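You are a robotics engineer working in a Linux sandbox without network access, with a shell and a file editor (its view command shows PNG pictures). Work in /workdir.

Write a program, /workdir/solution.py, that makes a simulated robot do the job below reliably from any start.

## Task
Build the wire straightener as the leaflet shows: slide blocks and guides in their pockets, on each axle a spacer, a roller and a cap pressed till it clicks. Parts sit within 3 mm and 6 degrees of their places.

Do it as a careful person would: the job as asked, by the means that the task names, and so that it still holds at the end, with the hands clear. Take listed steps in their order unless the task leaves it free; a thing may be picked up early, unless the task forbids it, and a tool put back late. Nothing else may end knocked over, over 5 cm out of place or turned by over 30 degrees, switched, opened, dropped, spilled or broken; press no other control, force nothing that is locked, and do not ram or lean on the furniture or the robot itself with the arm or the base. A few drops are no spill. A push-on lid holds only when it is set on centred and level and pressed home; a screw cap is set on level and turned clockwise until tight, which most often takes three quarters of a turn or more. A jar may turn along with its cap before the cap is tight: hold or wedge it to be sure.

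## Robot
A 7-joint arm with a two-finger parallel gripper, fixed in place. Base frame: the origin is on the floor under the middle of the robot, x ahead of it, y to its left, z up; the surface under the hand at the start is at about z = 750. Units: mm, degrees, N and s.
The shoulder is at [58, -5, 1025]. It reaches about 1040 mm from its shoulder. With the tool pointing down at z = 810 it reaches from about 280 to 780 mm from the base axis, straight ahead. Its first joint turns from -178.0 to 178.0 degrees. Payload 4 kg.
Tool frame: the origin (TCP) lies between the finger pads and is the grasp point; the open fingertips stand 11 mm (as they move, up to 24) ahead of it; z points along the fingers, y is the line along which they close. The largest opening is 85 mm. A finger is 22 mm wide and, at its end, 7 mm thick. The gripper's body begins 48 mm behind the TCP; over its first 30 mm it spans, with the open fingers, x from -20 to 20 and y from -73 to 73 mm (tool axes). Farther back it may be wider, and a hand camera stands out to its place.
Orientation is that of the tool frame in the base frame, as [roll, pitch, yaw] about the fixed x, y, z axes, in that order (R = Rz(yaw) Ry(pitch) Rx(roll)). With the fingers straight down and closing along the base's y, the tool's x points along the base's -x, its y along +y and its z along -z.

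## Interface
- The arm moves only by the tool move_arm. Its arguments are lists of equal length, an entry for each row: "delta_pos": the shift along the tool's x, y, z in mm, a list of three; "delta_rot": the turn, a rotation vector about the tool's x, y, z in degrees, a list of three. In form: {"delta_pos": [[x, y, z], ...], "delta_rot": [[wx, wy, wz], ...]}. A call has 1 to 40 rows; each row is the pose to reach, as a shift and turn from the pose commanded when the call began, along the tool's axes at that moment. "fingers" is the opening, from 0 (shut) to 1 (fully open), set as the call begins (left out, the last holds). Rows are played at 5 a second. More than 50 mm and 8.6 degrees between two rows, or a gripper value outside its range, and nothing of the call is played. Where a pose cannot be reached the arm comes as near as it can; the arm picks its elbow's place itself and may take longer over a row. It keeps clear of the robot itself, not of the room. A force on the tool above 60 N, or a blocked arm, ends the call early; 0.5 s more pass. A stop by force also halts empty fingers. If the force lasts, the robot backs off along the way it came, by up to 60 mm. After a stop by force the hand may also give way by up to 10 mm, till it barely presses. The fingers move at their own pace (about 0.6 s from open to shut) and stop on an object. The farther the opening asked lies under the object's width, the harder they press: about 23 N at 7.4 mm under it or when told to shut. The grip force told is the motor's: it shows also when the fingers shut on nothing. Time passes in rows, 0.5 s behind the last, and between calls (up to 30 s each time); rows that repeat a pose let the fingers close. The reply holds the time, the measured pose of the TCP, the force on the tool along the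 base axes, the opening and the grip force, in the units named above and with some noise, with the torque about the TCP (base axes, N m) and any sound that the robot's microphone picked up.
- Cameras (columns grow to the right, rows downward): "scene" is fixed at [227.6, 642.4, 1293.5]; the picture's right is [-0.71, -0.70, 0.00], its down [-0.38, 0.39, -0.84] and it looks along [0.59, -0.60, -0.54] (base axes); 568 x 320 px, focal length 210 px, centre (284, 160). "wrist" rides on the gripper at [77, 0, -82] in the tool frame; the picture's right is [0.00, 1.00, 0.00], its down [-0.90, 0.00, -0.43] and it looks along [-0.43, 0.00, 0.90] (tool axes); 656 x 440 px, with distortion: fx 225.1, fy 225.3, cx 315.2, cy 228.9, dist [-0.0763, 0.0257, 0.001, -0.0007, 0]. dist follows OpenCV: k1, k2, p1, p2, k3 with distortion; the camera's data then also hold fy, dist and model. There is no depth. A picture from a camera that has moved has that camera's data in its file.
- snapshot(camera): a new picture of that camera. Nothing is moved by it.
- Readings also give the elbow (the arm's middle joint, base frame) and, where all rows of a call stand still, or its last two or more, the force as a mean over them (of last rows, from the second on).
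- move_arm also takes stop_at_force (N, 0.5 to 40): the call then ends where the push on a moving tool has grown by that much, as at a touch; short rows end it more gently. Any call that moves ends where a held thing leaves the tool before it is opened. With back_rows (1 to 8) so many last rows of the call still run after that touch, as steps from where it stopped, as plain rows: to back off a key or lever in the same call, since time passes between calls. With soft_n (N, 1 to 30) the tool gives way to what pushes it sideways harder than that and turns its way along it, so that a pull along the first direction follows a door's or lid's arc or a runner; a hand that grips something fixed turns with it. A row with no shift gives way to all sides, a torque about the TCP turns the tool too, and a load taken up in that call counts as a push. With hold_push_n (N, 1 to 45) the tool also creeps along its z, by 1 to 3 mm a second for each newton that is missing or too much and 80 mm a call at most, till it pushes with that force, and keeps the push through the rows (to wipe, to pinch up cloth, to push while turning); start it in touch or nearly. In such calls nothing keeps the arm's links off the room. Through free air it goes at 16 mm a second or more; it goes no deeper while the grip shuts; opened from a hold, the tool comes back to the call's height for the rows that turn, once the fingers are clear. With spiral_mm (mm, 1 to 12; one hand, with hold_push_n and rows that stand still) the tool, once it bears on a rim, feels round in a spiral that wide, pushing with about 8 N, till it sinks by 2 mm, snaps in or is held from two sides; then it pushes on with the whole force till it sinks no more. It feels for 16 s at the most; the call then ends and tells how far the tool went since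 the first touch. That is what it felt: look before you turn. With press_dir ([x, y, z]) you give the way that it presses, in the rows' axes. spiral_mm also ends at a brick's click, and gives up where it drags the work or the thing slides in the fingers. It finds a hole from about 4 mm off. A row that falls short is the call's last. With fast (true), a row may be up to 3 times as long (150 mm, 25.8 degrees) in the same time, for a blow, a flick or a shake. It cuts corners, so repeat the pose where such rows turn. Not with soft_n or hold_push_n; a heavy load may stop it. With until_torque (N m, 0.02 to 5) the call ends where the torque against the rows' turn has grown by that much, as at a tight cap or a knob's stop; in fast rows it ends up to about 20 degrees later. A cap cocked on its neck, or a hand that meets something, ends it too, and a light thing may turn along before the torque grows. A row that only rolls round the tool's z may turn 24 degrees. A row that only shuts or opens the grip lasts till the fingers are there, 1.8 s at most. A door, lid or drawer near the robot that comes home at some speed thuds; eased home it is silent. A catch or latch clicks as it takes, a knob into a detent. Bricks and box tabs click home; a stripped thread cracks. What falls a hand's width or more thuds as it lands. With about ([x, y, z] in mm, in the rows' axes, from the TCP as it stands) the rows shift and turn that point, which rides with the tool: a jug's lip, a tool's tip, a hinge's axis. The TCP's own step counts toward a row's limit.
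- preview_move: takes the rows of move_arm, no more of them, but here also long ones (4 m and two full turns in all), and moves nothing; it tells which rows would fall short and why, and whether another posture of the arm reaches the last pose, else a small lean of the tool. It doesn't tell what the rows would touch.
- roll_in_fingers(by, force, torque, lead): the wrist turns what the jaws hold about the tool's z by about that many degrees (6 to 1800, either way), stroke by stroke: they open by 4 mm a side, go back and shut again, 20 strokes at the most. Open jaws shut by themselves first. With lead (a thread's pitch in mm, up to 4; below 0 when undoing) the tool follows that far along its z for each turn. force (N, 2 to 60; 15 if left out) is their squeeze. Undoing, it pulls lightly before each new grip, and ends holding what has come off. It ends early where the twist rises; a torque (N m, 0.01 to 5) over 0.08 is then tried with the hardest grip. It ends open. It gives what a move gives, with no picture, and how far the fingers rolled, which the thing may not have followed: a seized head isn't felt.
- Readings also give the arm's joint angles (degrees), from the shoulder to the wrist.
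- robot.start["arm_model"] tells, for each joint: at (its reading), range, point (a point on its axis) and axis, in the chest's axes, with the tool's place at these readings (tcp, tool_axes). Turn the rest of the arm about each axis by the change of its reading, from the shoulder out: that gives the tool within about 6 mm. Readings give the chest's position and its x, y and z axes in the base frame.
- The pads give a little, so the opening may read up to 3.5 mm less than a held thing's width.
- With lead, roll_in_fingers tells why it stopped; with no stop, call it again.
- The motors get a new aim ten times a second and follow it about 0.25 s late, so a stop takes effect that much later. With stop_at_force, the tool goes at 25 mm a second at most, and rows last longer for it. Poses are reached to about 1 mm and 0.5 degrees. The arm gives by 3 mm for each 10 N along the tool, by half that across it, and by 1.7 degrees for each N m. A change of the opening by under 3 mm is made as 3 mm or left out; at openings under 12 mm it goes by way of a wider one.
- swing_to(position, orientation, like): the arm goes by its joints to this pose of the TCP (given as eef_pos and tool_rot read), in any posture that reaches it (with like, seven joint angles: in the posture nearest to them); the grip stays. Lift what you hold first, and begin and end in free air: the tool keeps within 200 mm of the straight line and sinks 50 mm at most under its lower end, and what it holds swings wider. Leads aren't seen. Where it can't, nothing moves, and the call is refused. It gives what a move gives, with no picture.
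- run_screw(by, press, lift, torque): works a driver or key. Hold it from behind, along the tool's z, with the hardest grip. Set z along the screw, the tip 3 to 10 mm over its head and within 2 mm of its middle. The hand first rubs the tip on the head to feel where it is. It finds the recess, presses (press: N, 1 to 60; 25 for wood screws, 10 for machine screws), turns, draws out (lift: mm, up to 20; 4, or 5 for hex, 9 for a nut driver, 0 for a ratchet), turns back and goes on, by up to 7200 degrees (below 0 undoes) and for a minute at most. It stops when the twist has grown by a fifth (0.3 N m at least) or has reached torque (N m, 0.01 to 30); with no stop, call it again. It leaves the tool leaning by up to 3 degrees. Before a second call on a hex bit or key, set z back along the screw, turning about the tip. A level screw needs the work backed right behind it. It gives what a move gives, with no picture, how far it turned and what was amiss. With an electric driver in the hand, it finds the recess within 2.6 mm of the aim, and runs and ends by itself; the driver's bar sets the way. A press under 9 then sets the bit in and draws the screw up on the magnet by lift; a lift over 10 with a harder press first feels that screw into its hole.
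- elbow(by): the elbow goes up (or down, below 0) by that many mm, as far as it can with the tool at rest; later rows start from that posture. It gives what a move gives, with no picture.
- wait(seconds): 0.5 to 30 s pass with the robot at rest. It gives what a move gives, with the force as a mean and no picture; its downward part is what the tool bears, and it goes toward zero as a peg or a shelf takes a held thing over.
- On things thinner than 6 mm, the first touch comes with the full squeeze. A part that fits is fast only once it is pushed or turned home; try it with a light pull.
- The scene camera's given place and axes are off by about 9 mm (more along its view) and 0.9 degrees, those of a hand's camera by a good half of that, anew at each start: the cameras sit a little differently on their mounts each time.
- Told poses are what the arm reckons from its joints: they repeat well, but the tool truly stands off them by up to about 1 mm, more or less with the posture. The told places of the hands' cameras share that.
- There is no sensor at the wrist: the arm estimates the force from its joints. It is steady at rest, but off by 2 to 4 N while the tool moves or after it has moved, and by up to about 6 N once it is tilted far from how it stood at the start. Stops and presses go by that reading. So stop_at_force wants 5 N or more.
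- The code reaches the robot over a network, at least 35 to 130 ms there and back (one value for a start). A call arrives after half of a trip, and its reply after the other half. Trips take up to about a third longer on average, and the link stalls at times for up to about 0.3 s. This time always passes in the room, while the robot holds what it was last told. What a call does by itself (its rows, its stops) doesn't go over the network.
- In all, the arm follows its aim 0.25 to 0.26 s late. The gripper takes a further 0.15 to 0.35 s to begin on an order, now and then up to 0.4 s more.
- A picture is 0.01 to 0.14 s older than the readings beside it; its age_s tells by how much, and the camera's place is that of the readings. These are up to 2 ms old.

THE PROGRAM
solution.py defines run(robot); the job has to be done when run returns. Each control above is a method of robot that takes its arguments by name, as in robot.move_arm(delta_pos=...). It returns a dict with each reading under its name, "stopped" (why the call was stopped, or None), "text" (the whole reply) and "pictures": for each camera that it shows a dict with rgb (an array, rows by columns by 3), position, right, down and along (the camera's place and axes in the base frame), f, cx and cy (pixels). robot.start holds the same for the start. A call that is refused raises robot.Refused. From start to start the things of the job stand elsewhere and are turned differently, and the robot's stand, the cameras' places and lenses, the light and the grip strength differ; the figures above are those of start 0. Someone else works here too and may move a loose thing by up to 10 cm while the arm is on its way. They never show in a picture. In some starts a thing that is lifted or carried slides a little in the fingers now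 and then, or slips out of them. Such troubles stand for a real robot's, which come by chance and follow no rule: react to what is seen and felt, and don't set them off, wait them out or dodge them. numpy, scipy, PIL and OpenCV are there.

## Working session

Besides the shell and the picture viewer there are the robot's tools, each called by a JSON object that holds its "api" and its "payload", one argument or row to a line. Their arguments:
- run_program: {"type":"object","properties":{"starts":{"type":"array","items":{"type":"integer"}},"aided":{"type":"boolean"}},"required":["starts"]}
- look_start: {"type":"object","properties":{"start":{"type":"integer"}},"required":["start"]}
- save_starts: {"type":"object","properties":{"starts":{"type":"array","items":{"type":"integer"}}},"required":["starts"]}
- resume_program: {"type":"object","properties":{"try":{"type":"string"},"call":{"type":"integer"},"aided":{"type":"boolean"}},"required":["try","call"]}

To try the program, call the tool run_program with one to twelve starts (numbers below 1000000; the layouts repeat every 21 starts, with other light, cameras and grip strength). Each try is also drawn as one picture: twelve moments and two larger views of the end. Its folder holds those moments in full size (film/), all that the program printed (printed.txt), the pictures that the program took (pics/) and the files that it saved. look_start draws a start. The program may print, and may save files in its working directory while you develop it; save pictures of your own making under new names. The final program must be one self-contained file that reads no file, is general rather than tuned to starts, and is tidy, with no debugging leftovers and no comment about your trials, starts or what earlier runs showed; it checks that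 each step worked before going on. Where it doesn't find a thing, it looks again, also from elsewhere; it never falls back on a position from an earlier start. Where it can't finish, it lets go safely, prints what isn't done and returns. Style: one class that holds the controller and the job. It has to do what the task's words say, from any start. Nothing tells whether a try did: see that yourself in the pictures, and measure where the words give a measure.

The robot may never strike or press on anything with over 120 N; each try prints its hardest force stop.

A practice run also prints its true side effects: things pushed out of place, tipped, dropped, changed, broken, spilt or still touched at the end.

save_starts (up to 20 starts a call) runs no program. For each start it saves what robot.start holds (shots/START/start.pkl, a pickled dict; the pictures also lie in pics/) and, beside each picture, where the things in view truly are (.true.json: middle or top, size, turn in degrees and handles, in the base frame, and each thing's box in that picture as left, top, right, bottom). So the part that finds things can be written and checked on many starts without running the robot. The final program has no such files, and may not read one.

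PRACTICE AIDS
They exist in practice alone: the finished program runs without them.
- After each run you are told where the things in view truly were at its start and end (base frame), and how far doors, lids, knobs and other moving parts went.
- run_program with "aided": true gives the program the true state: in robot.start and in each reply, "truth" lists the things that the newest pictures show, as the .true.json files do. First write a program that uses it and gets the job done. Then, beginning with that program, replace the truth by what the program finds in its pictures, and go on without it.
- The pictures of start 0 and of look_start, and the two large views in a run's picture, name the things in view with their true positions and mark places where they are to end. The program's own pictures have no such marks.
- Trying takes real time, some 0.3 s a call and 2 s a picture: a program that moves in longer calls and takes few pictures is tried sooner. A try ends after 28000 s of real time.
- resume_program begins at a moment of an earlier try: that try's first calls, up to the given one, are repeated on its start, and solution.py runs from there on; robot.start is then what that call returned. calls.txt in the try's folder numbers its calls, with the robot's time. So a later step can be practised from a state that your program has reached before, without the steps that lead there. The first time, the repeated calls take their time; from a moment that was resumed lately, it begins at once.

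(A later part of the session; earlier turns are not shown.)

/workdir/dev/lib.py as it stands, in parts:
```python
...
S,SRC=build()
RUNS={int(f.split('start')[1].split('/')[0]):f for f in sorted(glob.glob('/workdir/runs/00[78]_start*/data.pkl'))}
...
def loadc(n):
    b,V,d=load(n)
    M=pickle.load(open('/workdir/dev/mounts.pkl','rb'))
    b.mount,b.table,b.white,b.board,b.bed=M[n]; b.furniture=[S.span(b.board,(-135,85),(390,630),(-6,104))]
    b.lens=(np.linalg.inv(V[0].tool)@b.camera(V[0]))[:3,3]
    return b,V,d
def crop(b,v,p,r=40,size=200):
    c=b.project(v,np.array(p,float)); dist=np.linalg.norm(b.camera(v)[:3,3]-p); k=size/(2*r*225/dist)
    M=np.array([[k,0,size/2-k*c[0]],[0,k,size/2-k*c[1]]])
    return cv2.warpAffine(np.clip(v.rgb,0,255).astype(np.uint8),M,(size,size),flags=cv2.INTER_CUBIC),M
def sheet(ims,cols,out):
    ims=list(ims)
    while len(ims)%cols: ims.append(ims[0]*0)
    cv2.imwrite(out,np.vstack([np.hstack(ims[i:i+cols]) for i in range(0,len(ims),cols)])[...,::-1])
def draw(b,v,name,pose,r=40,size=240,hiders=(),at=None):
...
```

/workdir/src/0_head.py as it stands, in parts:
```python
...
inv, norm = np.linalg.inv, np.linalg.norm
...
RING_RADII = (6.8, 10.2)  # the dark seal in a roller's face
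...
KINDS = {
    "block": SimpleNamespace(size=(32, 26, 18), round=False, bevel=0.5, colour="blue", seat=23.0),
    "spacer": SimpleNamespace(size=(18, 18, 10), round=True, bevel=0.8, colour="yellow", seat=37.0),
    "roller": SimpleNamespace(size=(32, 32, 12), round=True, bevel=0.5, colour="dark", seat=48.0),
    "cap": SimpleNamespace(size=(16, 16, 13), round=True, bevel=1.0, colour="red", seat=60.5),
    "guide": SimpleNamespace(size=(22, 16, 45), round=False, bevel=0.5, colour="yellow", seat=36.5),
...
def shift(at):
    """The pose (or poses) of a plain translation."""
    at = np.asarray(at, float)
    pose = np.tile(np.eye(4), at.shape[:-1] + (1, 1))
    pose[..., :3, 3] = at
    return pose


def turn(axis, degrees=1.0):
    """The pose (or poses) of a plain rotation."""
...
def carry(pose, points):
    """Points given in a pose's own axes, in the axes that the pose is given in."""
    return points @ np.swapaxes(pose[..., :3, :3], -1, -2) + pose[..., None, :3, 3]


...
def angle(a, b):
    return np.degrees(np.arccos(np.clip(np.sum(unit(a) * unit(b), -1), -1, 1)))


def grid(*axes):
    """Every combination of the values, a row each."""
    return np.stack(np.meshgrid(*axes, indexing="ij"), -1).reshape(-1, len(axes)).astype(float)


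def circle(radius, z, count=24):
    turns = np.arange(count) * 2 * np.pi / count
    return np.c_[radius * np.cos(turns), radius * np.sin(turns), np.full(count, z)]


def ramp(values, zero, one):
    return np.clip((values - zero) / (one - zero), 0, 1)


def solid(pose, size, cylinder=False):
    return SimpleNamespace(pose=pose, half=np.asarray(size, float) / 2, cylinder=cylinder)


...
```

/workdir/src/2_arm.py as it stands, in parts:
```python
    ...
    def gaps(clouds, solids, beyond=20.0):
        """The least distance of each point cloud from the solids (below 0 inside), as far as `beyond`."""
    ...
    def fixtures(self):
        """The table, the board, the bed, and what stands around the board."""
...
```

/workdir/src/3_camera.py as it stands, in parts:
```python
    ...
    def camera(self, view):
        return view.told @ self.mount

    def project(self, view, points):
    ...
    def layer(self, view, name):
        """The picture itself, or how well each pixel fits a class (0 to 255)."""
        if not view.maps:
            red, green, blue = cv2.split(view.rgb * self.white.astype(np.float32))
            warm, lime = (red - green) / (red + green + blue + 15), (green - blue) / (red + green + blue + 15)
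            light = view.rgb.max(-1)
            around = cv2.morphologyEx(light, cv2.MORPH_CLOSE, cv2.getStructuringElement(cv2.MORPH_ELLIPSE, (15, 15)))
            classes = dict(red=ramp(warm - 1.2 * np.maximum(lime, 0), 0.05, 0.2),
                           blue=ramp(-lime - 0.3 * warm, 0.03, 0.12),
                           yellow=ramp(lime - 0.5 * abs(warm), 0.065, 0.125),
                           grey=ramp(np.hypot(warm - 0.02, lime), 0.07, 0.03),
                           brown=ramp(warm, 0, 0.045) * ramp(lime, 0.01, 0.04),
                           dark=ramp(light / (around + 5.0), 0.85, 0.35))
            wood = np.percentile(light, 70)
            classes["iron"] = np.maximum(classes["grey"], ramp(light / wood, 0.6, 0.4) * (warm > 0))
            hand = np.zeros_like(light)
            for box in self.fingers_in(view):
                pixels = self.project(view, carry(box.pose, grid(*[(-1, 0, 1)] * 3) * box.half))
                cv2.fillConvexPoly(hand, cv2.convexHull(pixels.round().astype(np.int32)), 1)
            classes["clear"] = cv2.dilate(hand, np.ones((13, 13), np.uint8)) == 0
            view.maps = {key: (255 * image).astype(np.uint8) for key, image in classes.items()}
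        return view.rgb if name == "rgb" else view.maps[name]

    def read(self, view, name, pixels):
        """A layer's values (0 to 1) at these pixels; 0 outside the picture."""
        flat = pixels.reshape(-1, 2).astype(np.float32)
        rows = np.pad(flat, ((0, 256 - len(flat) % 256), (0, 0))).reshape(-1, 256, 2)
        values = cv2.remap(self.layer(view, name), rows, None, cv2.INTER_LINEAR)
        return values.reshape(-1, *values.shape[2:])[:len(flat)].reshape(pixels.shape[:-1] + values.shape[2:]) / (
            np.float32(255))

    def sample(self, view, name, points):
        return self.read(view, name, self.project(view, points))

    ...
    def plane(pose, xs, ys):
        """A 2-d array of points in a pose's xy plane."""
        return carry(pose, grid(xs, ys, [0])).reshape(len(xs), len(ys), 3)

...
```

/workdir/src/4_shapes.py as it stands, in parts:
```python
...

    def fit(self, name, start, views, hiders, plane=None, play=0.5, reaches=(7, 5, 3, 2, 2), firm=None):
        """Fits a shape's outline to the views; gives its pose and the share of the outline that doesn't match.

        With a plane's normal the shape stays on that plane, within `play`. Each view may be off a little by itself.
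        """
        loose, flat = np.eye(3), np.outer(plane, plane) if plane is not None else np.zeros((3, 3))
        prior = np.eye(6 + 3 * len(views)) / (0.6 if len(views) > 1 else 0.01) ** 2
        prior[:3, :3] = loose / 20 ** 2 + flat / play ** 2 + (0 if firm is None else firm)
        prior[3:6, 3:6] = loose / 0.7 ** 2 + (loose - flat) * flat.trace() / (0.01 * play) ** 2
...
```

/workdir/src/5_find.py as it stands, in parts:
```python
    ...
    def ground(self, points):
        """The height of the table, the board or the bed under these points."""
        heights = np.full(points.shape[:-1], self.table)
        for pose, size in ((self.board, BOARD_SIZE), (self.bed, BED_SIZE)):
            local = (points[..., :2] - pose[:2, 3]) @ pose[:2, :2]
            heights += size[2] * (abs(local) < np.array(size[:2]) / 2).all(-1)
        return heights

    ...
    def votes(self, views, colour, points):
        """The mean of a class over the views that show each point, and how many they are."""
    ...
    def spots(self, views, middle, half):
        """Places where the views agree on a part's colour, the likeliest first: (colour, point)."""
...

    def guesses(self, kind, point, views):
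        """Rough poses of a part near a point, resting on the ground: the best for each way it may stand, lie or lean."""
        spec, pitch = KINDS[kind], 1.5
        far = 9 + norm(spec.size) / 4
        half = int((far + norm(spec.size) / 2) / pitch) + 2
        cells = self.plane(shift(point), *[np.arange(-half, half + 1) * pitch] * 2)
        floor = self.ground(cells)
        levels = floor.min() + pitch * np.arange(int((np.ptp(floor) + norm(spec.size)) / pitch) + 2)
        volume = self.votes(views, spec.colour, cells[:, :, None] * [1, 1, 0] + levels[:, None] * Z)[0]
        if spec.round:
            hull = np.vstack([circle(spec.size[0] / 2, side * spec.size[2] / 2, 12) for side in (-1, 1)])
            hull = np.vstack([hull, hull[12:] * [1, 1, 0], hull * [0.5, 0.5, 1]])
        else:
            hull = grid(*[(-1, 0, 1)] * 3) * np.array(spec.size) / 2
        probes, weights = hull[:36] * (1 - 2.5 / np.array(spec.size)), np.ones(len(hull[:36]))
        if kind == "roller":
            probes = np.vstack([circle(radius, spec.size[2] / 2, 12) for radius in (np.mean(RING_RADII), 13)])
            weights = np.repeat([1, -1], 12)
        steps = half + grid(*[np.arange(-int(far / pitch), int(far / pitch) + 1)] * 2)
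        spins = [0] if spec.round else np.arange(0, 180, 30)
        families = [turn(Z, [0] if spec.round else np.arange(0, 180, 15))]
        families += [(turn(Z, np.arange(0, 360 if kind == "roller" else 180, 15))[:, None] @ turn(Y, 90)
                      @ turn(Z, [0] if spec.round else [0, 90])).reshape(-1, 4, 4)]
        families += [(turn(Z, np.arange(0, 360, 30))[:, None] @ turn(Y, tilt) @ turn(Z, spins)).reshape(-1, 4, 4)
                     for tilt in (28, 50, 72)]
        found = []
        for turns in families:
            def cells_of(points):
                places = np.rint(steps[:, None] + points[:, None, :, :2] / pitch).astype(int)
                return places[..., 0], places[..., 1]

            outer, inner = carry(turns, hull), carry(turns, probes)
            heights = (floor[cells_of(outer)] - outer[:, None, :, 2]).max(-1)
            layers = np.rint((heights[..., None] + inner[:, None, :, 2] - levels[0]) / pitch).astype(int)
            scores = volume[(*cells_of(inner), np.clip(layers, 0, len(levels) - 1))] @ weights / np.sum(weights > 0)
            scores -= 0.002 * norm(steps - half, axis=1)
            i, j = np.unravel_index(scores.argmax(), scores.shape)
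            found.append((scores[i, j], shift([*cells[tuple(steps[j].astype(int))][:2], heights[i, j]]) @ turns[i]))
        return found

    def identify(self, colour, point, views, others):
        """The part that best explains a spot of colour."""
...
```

```bash
cd /workdir && cat >> dev/lib.py <<'E'
def kind_of(t):
    k=[k for k in S.KINDS if k in t['name']]; return k[0] if k else None
def centre_of(p):
    return p.pose[:3,3]+(p.pose[:3,2]*15.5 if p.kind=='block' else 0)
def err(p,t,off):
    c=np.array(t['centre'])+off
    if p.kind=='block':
        d=min((p.pose[:3,3]+s*15.5*p.pose[:3,2]-c for s in(1,-1)),key=np.linalg.norm)
    else: d=p.pose[:3,3]-c
    tilt=S.angle(p.pose[:3,2],S.Z); tilt=min(tilt,180-tilt); tt=min(t['tilt'],180-t['tilt'])
    dy=0
    if not S.KINDS[p.kind].round and not t['tilt']: dy=(np.degrees(np.arctan2(p.pose[1,1],p.pose[0,1]))-t['yaw']+90)%180-90
    return d,tilt-tt,dy
E
cat > /tmp/t8.py <<'E'
import sys; sys.path.insert(0,'/workdir/dev')
from lib import *
import time
G={}
for n in ([int(a) for a in sys.argv[1:]] or sorted(RUNS)):
    b,V,d=loadc(n)
    sv=[v for v in V if v.tag=='survey']
    B=[t for t in d['truth'] if 'kit board' in t['name']][0]['centre']; off=b.board[:3,3]-B+[0,0,3]
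    T=[t for t in d['truth'] if kind_of(t)]
    t0=time.time(); sp=b.spots(sv,b.board[:3,3]+[-50,-30,0],(250,480)); t1=time.time()
    hit=set(); out=[]
    for colour,p in sp:
        near=[(np.linalg.norm((np.array(t['centre'])-p)[:2]),i) for i,t in enumerate(T) if S.KINDS[kind_of(t)].colour==colour]
        dist,i=min(near)
        r=b.identify(colour,p,sv,[])
        if dist<22 and r is not None and r.kind==kind_of(T[i]):
            e=err(r,T[i],off); good=np.linalg.norm(e[0])<2.5 and abs(e[1])<8 and abs(e[2])<5
            if good: hit.add(i); G.setdefault(r.kind,[]).append((r.misfit,r.score))
            else: out.append(f"BAD {r.kind} {T[i]['centre']} t{T[i]['tilt']} d{dist:.0f} e{e[0].round(1)} {e[1]:.0f} {e[2]:.0f} m{r.misfit:.2f} f{r.family} s{r.score:.2f}")
        elif r is not None: out.append(f"ghost {r.kind} {p.round()} d{dist:.0f} m{r.misfit:.2f} s{r.score:.2f}")
    print(n,len(sp),'spots',len(hit),'hit of',len(T),f'{t1-t0:.1f} {time.time()-t1:.1f}s','MISSED',[(kind_of(t),t['centre'],t['tilt']) for i,t in enumerate(T) if i not in hit])
    for o in out:
        if 'BAD' in o or float(o.split(' m')[1][:4])<.62: print('    ',o)
for k,g in G.items(): print(k,np.percentile(g,[0,10,50,90,100],axis=0).T.round(2).tolist())
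E
python3 /tmp/t8.py 1 2 3 5 6 7
```

```text
1 59 spots 17 hit of 19 1.0 23.8s MISSED [('block', [518.0, 168.0, 786.0], 0), ('roller', [819.0, 597.0, 756.0], 0)]
     BAD block [518.0, 168.0, 786.0] t0 d6 e[ 7.  -3.1 -6.8] 50 90 m0.59 f3 s0.76
     ghost guide [605. 388. 768.] d38 m0.12 s0.60
     ghost roller [790. 586. 761.] d31 m0.57 s0.19
     BAD roller [819.0, 597.0, 756.0] t0 d2 e[ 2.2  0.1 -0.1] 50 0 m0.47 f3 s0.28
     ghost roller [680. 493. 773.] d23 m0.32 s0.33
2 46 spots 17 hit of 19 1.0 18.8s MISSED [('block', [553.0, 351.0, 786.0], 0), ('guide', [651.0, 272.0, 784.0], 0)]
     BAD block [553.0, 351.0, 786.0] t0 d4 e[-2.7 -3.9  1.9] 20 86 m0.66 f2 s0.81
     BAD guide [651.0, 272.0, 784.0] t0 d2 e[ 0.  -1.5  0.8] 0 -20 m0.50 f0 s0.85
3 77 spots 19 hit of 19 0.9 26.7s MISSED []
5 66 spots 17 hit of 19 0.9 26.0s MISSED [('block', [702.0, 396.0, 786.0], 0), ('spacer', [515.0, -49.0, 767.0], 0)]
     BAD block [702.0, 396.0, 786.0] t0 d7 e[ 7.4  1.3 -6.9] 25 -2 m0.51 f2 s0.55
     BAD spacer [515.0, -49.0, 767.0] t0 d0 e[-0.   0.3 -0.2] 8 0 m0.19 f2 s0.85
     ghost roller [768. 321. 774.] d22 m0.32 s0.30
6 57 spots 18 hit of 19 0.9 20.8s MISSED [('roller', [711.0, 576.0, 762.0], 25)]
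     BAD roller [711.0, 576.0, 762.0] t25 d8 e[ 3.6  0.1 -3. ] 6 0 m0.62 f2 s0.30
7 48 spots 19 hit of 19 0.9 17.5s MISSED []
     ghost guide [ 710. -307.  757.] d44 m0.30 s0.50
block [[0.19, 0.21, 0.28, 0.41, 0.41], [0.58, 0.67, 0.73, 0.79, 0.83]]
cap [[0.04, 0.04, 0.07, 0.12, 0.27], [0.92, 0.95, 0.97, 0.98, 0.99]]
guide [[0.05, 0.06, 0.12, 0.25, 0.26], [0.82, 0.85, 0.89, 0.96, 0.97]]
spacer [[0.09, 0.1, 0.14, 0.2, 0.25], [0.78, 0.89, 0.95, 0.98, 0.99]]
roller [[0.15, 0.17, 0.22, 0.3, 0.33], [0.39, 0.66, 0.86, 0.93, 0.97]]
```

```bash
cd /workdir && cat > /tmp/t9.py <<'E'
import sys; sys.path.insert(0,'/workdir/dev')
from lib import *
ims=[]
for n,colour,c in eval(sys.argv[1]):
    b,V,d=loadc(n)
    sv=[v for v in V if v.tag=='survey']
    sp=b.spots(sv,np.array([*c,760.]),(30,30)); p=min((q for k,q in sp if k==colour),key=lambda q:np.linalg.norm(q[:2]-c))
    r=b.identify(colour,p,sv,[])
    print(n,p,[(x.kind,x.family,round(x.score,2),round(x.misfit,2)) for x in b.last])
    vs=sorted((v for v in sv if b.sample(v,"clear",p[None])[0]>.99),key=lambda v:np.linalg.norm(b.camera(v)[:3,3]-p))[:4]
    vs+= [vs[-1]]*(4-len(vs))
    for v in vs:
        ims.append(draw(b,v,r.kind,r.pose,45,240))
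    for v in vs:
        M=crop(b,v,r.pose[:3,3],45,240)[1]; ims.append(np.dstack([cv2.warpAffine(b.layer(v,colour),M,(240,240))]*3))
sheet(ims,8,'/tmp/s.png')
E
python3 /tmp/t9.py "[(1,'blue',(518,168)),(2,'blue',(553,351)),(2,'yellow',(651,272)),(5,'blue',(702,396)),(1,'dark',(819,597)),(6,'dark',(711,576))]"
```

```text
1 [513.         165.5        769.99298916] [('block', 0, np.float64(0.74), np.float64(0.62)), ('block', 1, np.float64(0.81), np.float64(0.73)), ('block', 2, np.float64(0.72), np.float64(0.67)), ('block', 3, np.float64(0.76), np.float64(0.66)), ('block', 4, np.float64(0.81), np.float64(0.78))]
2 [550.5       348.5       770.8364852] [('block', 0, np.float64(0.75), np.float64(0.73)), ('block', 1, np.float64(0.79), np.float64(0.81)), ('block', 2, np.float64(0.81), np.float64(0.67)), ('block', 3, np.float64(0.8), np.float64(0.71)), ('block', 4, np.float64(0.75), np.float64(0.64))]
2 [651.        269.5       768.8364852] [('spacer', 0, np.float64(0.93), np.float64(0.6)), ('spacer', 1, np.float64(0.99), np.float64(0.69)), ('spacer', 2, np.float64(0.96), np.float64(0.65)), ('spacer', 3, np.float64(0.98), np.float64(0.66)), ('spacer', 4, np.float64(0.99), np.float64(0.66)), ('guide', 0, np.float64(0.84), np.float64(0.49)), ('guide', 1, np.float64(0.67), np.float64(0.75)), ('guide', 2, np.float64(0.82), np.float64(0.59)), ('guide', 3, np.float64(0.77), np.float64(0.75)), ('guide', 4, np.float64(0.72), np.float64(0.76))]
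5 [694.5       396.        771.0084873] [('block', 0, np.float64(0.56), np.float64(0.73)), ('block', 1, np.float64(0.55), np.float64(0.71)), ('block', 2, np.float64(0.55), np.float64(0.53)), ('block', 3, np.float64(0.57), np.float64(0.79)), ('block', 4, np.float64(0.53), np.float64(0.74))]
1 [819.         597.         760.99298916] [('roller', 1, np.float64(0.34), np.float64(0.71)), ('roller', 2, np.float64(0.29), np.float64(0.49)), ('roller', 3, np.float64(0.28), np.float64(0.53)), ('roller', 4, np.float64(0.28), np.float64(0.73))]
6 [718.5        578.5        761.19178706] [('roller', 2, np.float64(0.31), np.float64(0.63)), ('roller', 3, np.float64(0.22), np.float64(0.72))]
```

View /tmp/s.png

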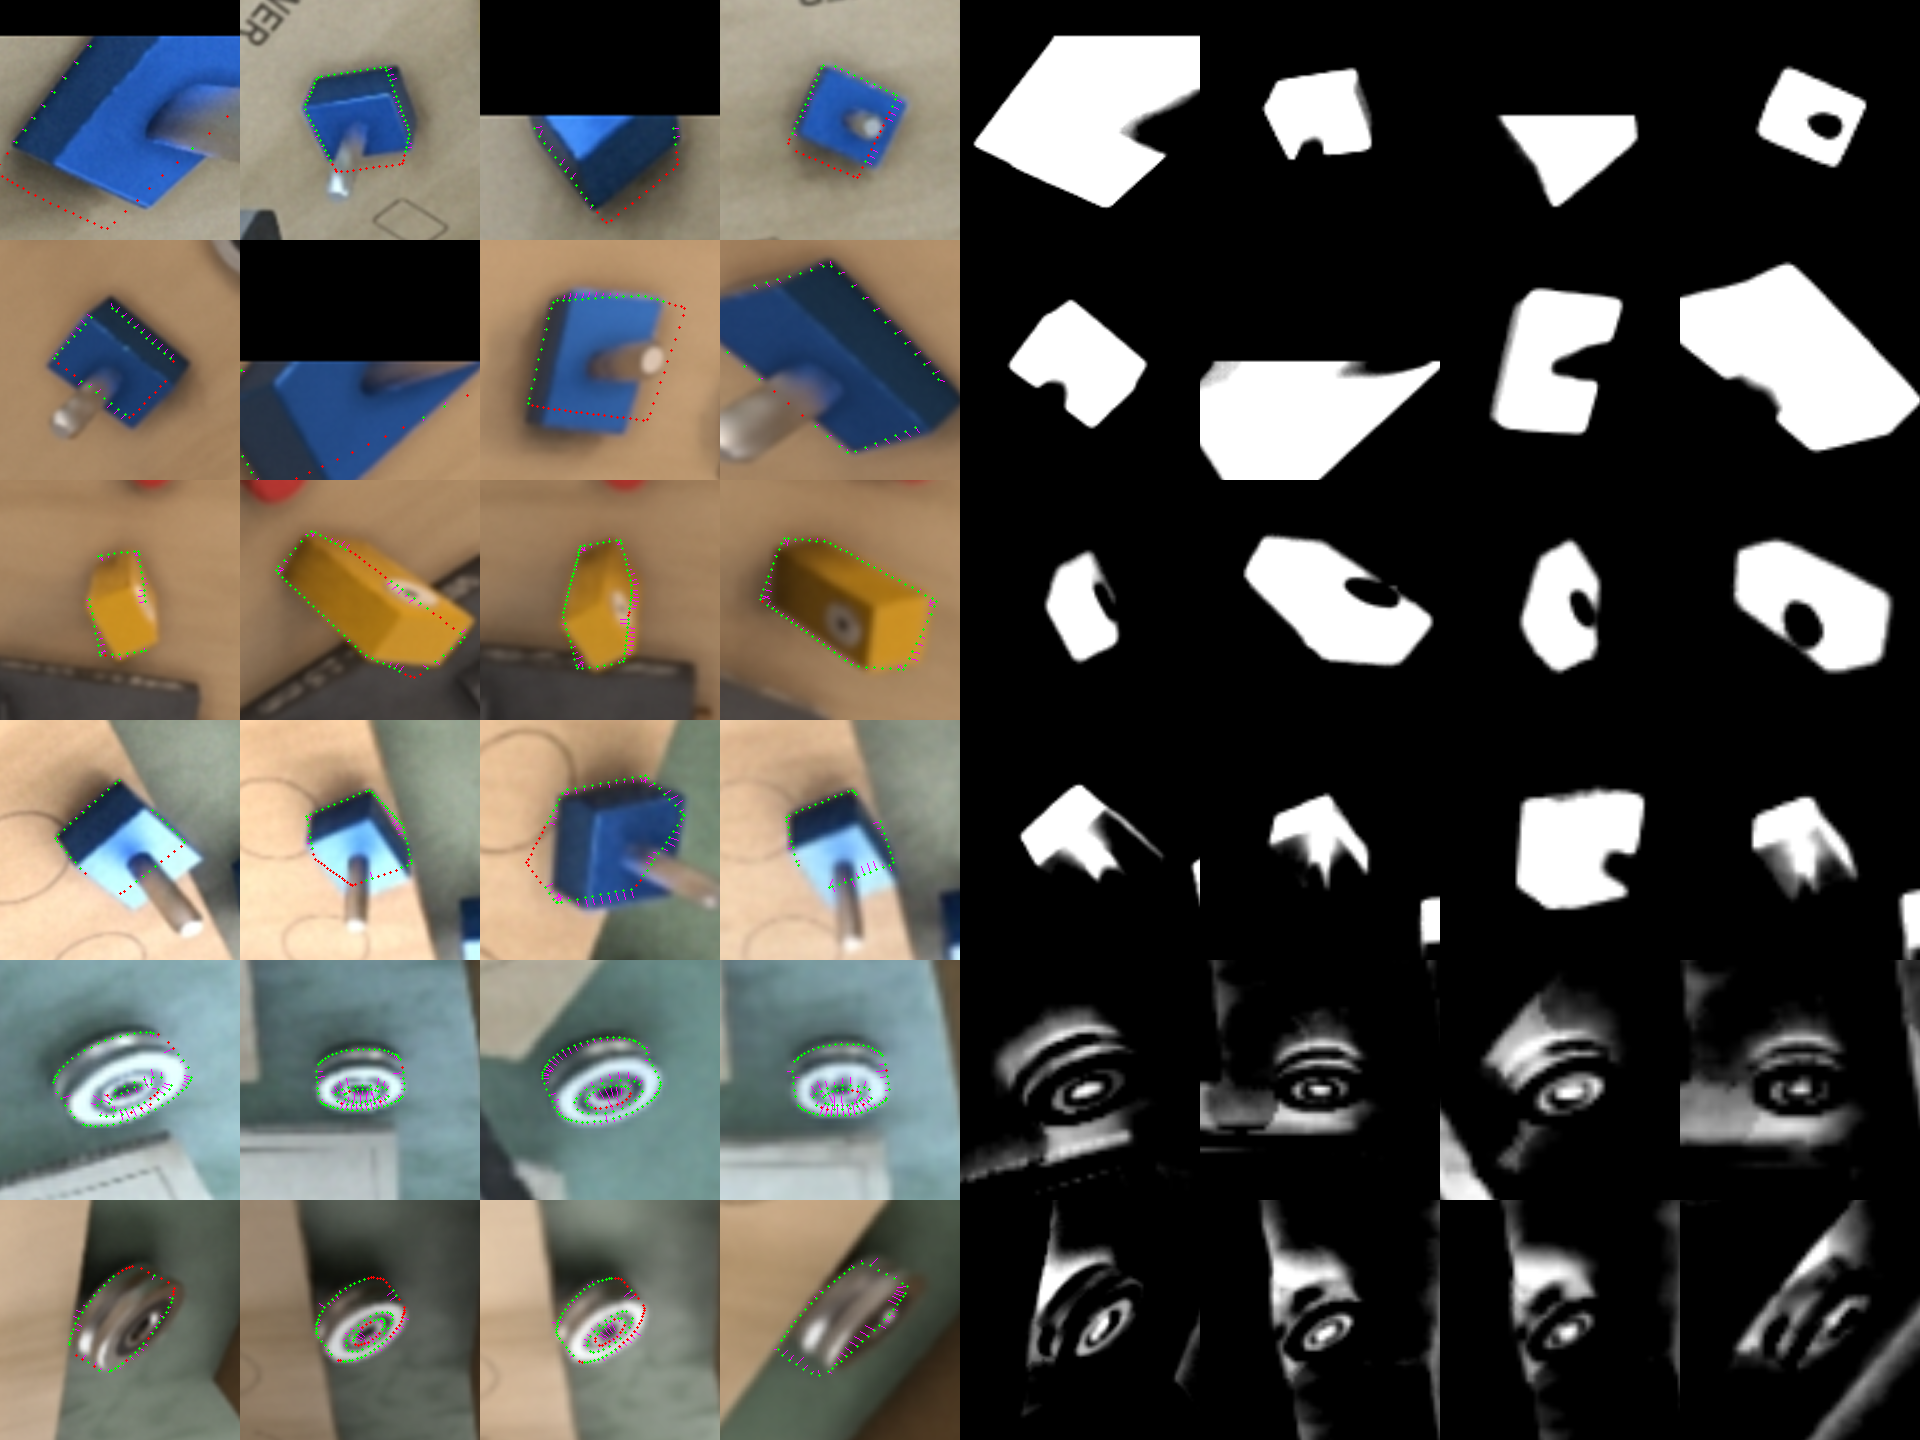

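```bash
cd /workdir && python3 - <<'E'
s=open('/workdir/src/3_camera.py').read()
s=s.replace("blue=ramp(-lime - 0.3 * warm, 0.03, 0.12)","blue=ramp(-lime - 0.7 * warm, 0.02, 0.07)")
s=s.replace("dark=ramp(light / (around + 5.0), 0.85, 0.35)","dark=ramp(light / (around + 5.0), 0.88, 0.45)")
open('/workdir/src/3_camera.py','w').write(s)
s=open('/workdir/src/5_find.py').read()
a=s.index('    def guesses(')
s=s[:a]+'''    def guesses(self, kind, point, views):
        """Rough poses of a part resting near a point, with their scores: the best of each way to stand, lie or lean."""
        spec, pitch = KINDS[kind], 1.5
        size = np.array(spec.size, float)
        if spec.round:
            hull = np.vstack([circle(size[0] / 2, z * size[2] / 2, 10) for z in (-1, 0, 1)])
        else:
            hull = np.delete(grid(*[(-1, 0, 1)] * 3), 13, 0) * size / 2
        within, beyond = hull * (1 - 3 / size), hull * (1 + 4 / size)
        if kind == "roller":
            within, beyond = (circle(radius, size[2] / 2, 14) for radius in (np.mean(RING_RADII), 13))
        half = int((14 + norm(size) / 2) / pitch) + 4
        cells = self.plane(shift(point), *[np.arange(-half, half + 1) * pitch] * 2)
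        floor = self.ground(cells)
        levels = floor.min() + pitch * np.arange(-4, (np.ptp(floor) + norm(size)) / pitch + 5)
        volume = self.votes(views, spec.colour, cells[:, :, None] * [1, 1, 0] + levels[:, None] * Z)[0].ravel()
        steps = grid(*[np.arange(-8, 9)] * 2)
        steps = steps[(norm(steps, axis=1) < 8.5) & (steps.sum(1) % 2 == 0)]
        origins = ((half + steps) @ [len(floor), 1]).astype(int)
        spins = [0] if spec.round else np.arange(0, 180, 30)
        ways = [(0, [0], [0] if spec.round else np.arange(0, 180, 10)),
                (90, np.arange(0, 360 if kind == "roller" else 180, 12), [0] if spec.round else [0, 90])]
        found = []
        for tilt, yaws, spins in ways + [(tilt, np.arange(0, 360, 24), spins) for tilt in (28, 48, 70)]:
            turns = (turn(Z, yaws)[:, None] @ turn(Y, tilt) @ turn(Z, spins)).reshape(-1, 4, 4)
            outer, probes = carry(turns, hull)[:, None], carry(turns, np.vstack([within, beyond]))[:, None]
            under, beside = (origins[:, None] + np.rint(points[..., :2] / pitch).astype(int) @ [len(floor), 1]
                             for points in (outer, probes))
            heights = (floor.ravel()[under] - outer[..., 2]).max(-1)
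            layers = np.rint((heights[..., None] + probes[..., 2] - levels[0]) / pitch).astype(int)
            scores = volume[beside * len(levels) + layers] @ np.repeat([1, -1], len(within)) / len(within)
            i, j = np.unravel_index(scores.argmax(), scores.shape)
            pose = shift([*(point[:2] + pitch * steps[j]), heights[i, j]]) @ turns[i]
            found.append(SimpleNamespace(kind=kind, pose=pose, score=scores[i, j], tilt=tilt))
        return found

    def identify(self, colour, point, views, others):
        """The part that best explains a spot of colour, if any does."""
        views = [view for view in views if self.sample(view, "clear", point[None])[0] > 0.99]
        views = sorted(views, key=lambda view: norm(self.camera(view)[:3, 3] - point)
                       + 0.4 * norm(self.project(view, point) - view.centre))[:4]
        hiders = [body for body in self.fixtures() + others if self.gaps(point[None, None], [body], 50)[0] < 50]
        guesses = [guess for kind, spec in KINDS.items() if spec.colour == colour
                   for guess in self.guesses(kind, point, views)]
        best = max(guess.score for guess in guesses)
        self.last = []
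        if best < 0.2:
            return None
        found = [guess for guess in guesses if guess.score > (0.7 if guess.tilt else 0.4) * best]
        for part in found:
            leans = part.tilt % 90 > 0
            part.pose, misfit = self.fit(part.kind, part.pose, views, hiders, None if leans else Z)
            part.misfit = misfit + 0.06 * leans
        self.last = found
        return min(found, key=lambda part: part.misfit)
'''
open('/workdir/src/5_find.py','w').write(s)
s=open('/workdir/src/4_shapes.py').read()
s=s.replace("reaches=(7, 5, 3, 2, 2)","reaches=(7, 6, 4, 3, 2, 2)")
open('/workdir/src/4_shapes.py','w').write(s)
s=open('/tmp/t8.py').read()
s=s.replace("r.family","r.tilt")
s=s.replace("hit=set(); out=[]","hit=set(); out=[]; known=[]")
s=s.replace("        r=b.identify(colour,p,sv,[])\n","        if known and b.gaps(p[None,None],known)[0]<5: continue\n        r=b.identify(colour,p,sv,known)\n        if r is not None and r.misfit<.5: known+=[S.solid(r.pose,S.KINDS[r.kind].size,S.KINDS[r.kind].round)]\n")
open('/tmp/t8.py','w').write(s)
s=open('/tmp/t9.py').read().replace("x.family","x.tilt").replace("round(x.score,2),round(x.misfit,2)","round(float(x.score),2),round(float(x.misfit),2)").replace("np.linalg.norm(b.camera(v)[:3,3]-p))","np.linalg.norm(b.camera(v)[:3,3]-p)+.4*np.linalg.norm(b.project(v,p)-v.centre))")
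open('/tmp/t9.py','w').write(s)
E
(python3 /tmp/t8.py 1 2 3 5 6 7 8 > /tmp/a.txt &  python3 /tmp/t8.py 10 11 12 13 14 15 17 > /tmp/b.txt; wait); cat /tmp/a.txt /tmp/b.txt
```

```text
1 73 spots 19 hit of 19 1.1 41.4s MISSED []
     ghost roller [790. 586. 761.] d31 m0.60 s0.18
     ghost roller [680. 493. 773.] d23 m0.54 s0.47
2 58 spots 17 hit of 19 1.7 32.7s MISSED [('guide', [592.0, -162.0, 761.0], 90), ('guide', [651.0, 272.0, 784.0], 0)]
     BAD guide [592.0, -162.0, 761.0] t90 d12 e[0.8 2.7 3. ] -0 0 m0.37 f48 s0.40
     BAD guide [651.0, 272.0, 784.0] t0 d2 e[ 0.3 -0.1  0.6] 0 -6 m0.23 f0 s0.42
3 81 spots 19 hit of 19 1.0 47.7s MISSED []
5 84 spots 19 hit of 19 1.0 63.8s MISSED []
     ghost roller [768. 321. 774.] d22 m0.55 s0.32
6 73 spots 18 hit of 19 1.7 48.7s MISSED [('roller', [711.0, 576.0, 762.0], 25)]
     BAD roller [711.0, 576.0, 762.0] t25 d8 e[ 4.8 -0.2 -3.6] 8 0 m0.64 f28 s0.34
     ghost roller [701. 421. 773.] d22 m0.43 s0.37
7 60 spots 16 hit of 19 1.1 41.8s MISSED [('guide', [691.0, -267.0, 772.0], 0), ('spacer', [730.0, -260.0, 759.0], 90), ('spacer', [819.0, -26.0, 759.0], 48)]
     BAD guide [691.0, -267.0, 772.0] t0 d12 e[ 0.7 -1.7  0.3] 0 -77 m0.40 f0 s0.36
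     BAD spacer [819.0, -26.0, 759.0] t48 d3 e[-0.5  0.4  0.2] 9 0 m0.23 f70 s0.49
     BAD spacer [730.0, -260.0, 759.0] t90 d2 e[-0.4  1.2 -0.3] -50 0 m0.35 f48 s0.48
     ghost spacer [ 710. -307.  757.] d44 m0.61 s0.21
8 80 spots 18 hit of 20 1.6 51.8s MISSED [('roller', [553.0, 418.0, 764.0], 36), ('block', [640.0, 222.0, 786.0], 0)]
     ghost roller [768. 445. 761.] d25 m0.61 s0.26
     BAD roller [553.0, 418.0, 764.0] t36 d2 e[ 0.4 -0.6 -2.6] 10 0 m0.52 f48 s0.45
     BAD roller [553.0, 418.0, 764.0] t36 d20 e[-2.8 -1.8  0.1] 17 0 m0.74 f48 s0.18
block [[0.12, 0.15, 0.22, 0.32, 0.34], [0.37, 0.37, 0.45, 0.5, 0.54]]
cap [[0.04, 0.04, 0.07, 0.12, 0.27], [0.47, 0.5, 0.54, 0.63, 0.67]]
guide [[0.06, 0.06, 0.1, 0.14, 0.15], [0.33, 0.4, 0.44, 0.51, 0.59]]
spacer [[0.08, 0.1, 0.14, 0.19, 0.27], [0.48, 0.5, 0.56, 0.62, 0.7]]
roller [[0.14, 0.17, 0.24, 0.3, 0.49], [0.27, 0.66, 0.87, 0.93, 0.98]]
10 64 spots 18 hit of 19 1.1 47.8s MISSED [('roller', [664.0, 520.0, 763.0], 32)]
     BAD roller [664.0, 520.0, 763.0] t32 d5 e[ 2.5 -0.4 -1.9] 3 0 m0.44 f48 s0.44
11 83 spots 19 hit of 19 1.3 55.1s MISSED []
12 79 spots 19 hit of 19 1.1 52.3s MISSED []
     ghost spacer [ 755. -221.  757.] d41 m0.49 s0.16
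13 83 spots 19 hit of 19 1.3 50.7s MISSED []
     BAD roller [712.0, 476.0, 768.0] t0 d21 e[0.5 0.  2.1] 39 0 m0.57 f28 s0.26
14 69 spots 19 hit of 19 1.1 54.0s MISSED []
     BAD roller [455.0, 409.0, 765.0] t47 d21 e[ 0.7 -6.7 12.9] 43 0 m0.72 f90 s0.28
     ghost roller [456. 433. 762.] d24 m0.55 s0.20
15 72 spots 19 hit of 19 1.5 51.9s MISSED []
     ghost roller [825.   6. 761.] d392 m0.58 s0.19
17 69 spots 19 hit of 19 1.3 27.2s MISSED []
     ghost roller [761.  97. 773.] d302 m0.39 s0.19
block [[0.1, 0.15, 0.22, 0.36, 0.38], [0.34, 0.4, 0.49, 0.54, 0.56]]
cap [[0.03, 0.04, 0.06, 0.1, 0.2], [0.44, 0.47, 0.52, 0.59, 0.68]]
guide [[0.08, 0.08, 0.13, 0.17, 0.2], [0.34, 0.41, 0.45, 0.58, 0.6]]
spacer [[0.07, 0.1, 0.16, 0.22, 0.24], [0.37, 0.45, 0.53, 0.63, 0.72]]
roller [[0.15, 0.19, 0.23, 0.34, 0.53], [0.23, 0.55, 0.84, 0.95, 0.98]]
```

```bash
cd /workdir && python3 -m cProfile -s tottime /tmp/t8.py 11 | head -32; cat > /tmp/t10.py <<'E'
import sys; sys.path.insert(0,'/workdir/dev')
from lib import *
ims=[]
for n in (1,6,11,14):
    b,V,d=loadc(n)
    sv=[v for v in V if v.tag=='survey']
    P=b.plane(S.shift(b.board[:3,3]+[-50,-30,0]),np.arange(-250,250,2.),np.arange(-480,480,2.)); P[...,2]=b.ground(P)+11
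    dk=b.votes(sv,'dark',P)[0]; g=b.votes(sv,'grey',P)[0]
    ims+= [np.dstack([cv2.GaussianBlur(dk,(0,0),2.5)*2,dk,g*.6]).clip(0,1)]
sheet([cv2.resize((255*i).astype(np.uint8),None,fx=2,fy=2) for i in ims],2,'/tmp/s.png')
E
python3 /tmp/t10.py
```

```text
11 83 spots 19 hit of 19 1.0 21.8s MISSED []
block [[0.36, 0.36, 0.37, 0.38, 0.38], [0.34, 0.35, 0.38, 0.4, 0.41]]
cap [[0.06, 0.06, 0.07, 0.16, 0.2], [0.45, 0.48, 0.54, 0.59, 0.6]]
guide [[0.14, 0.14, 0.15, 0.15, 0.15], [0.34, 0.37, 0.46, 0.55, 0.58]]
spacer [[0.11, 0.11, 0.13, 0.2, 0.22], [0.41, 0.43, 0.46, 0.54, 0.57]]
roller [[0.24, 0.26, 0.3, 0.32, 0.33], [0.59, 0.65, 0.79, 0.89, 0.92]]
         6928876 function calls (6912174 primitive calls) in 23.416 seconds

   Ordered by: internal time

   ncalls  tottime  percall  cumtime  percall filename:lineno(function)
   150657    8.630    0.000    8.630    0.000 {method 'reduce' of 'numpy.ufunc' objects}
     6629    2.634    0.000   13.396    0.002 solution.py:435(blocked)
    14257    2.163    0.000    2.554    0.000 solution.py:384(project)
    14258    1.969    0.000    1.996    0.000 solution.py:65(carry)
       85    0.970    0.011   16.045    0.189 solution.py:634(votes)
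     3994    0.955    0.000    4.987    0.001 solution.py:548(edges)
    95165    0.408    0.000    0.877    0.000 _linalg.py:557(inv)
    14134    0.375    0.000    0.375    0.000 {remap}
       81    0.353    0.004   15.696    0.194 solution.py:660(guesses)
    50269    0.337    0.000    1.630    0.000 _linalg.py:2623(norm)
    28443    0.227    0.000    0.918    0.000 solution.py:70(unit)
    90691    0.158    0.000    0.247    0.000 numeric.py:1420(normalize_axis_tuple)
      174    0.154    0.001    5.819    0.033 solution.py:581(fit)
    14134    0.153    0.000    1.457    0.000 solution.py:424(read)
    10362    0.133    0.000    0.437    0.000 numeric.py:1556(cross)
    21561    0.122    0.000    0.175    0.000 _stride_tricks_impl.py:340(_broadcast_to)
    33188    0.118    0.000    0.118    0.000 _methods.py:98(_clip)
    45343    0.113    0.000    0.409    0.000 numeric.py:1482(moveaxis)
   149092    0.107    0.000    0.107    0.000 {method 'astype' of 'numpy.ndarray' objects}
    14550    0.100    0.000    0.110    0.000 shape_base.py:380(stack)
    14134    0.099    0.000    0.607    0.000 _arraypad_impl.py:544(pad)
```

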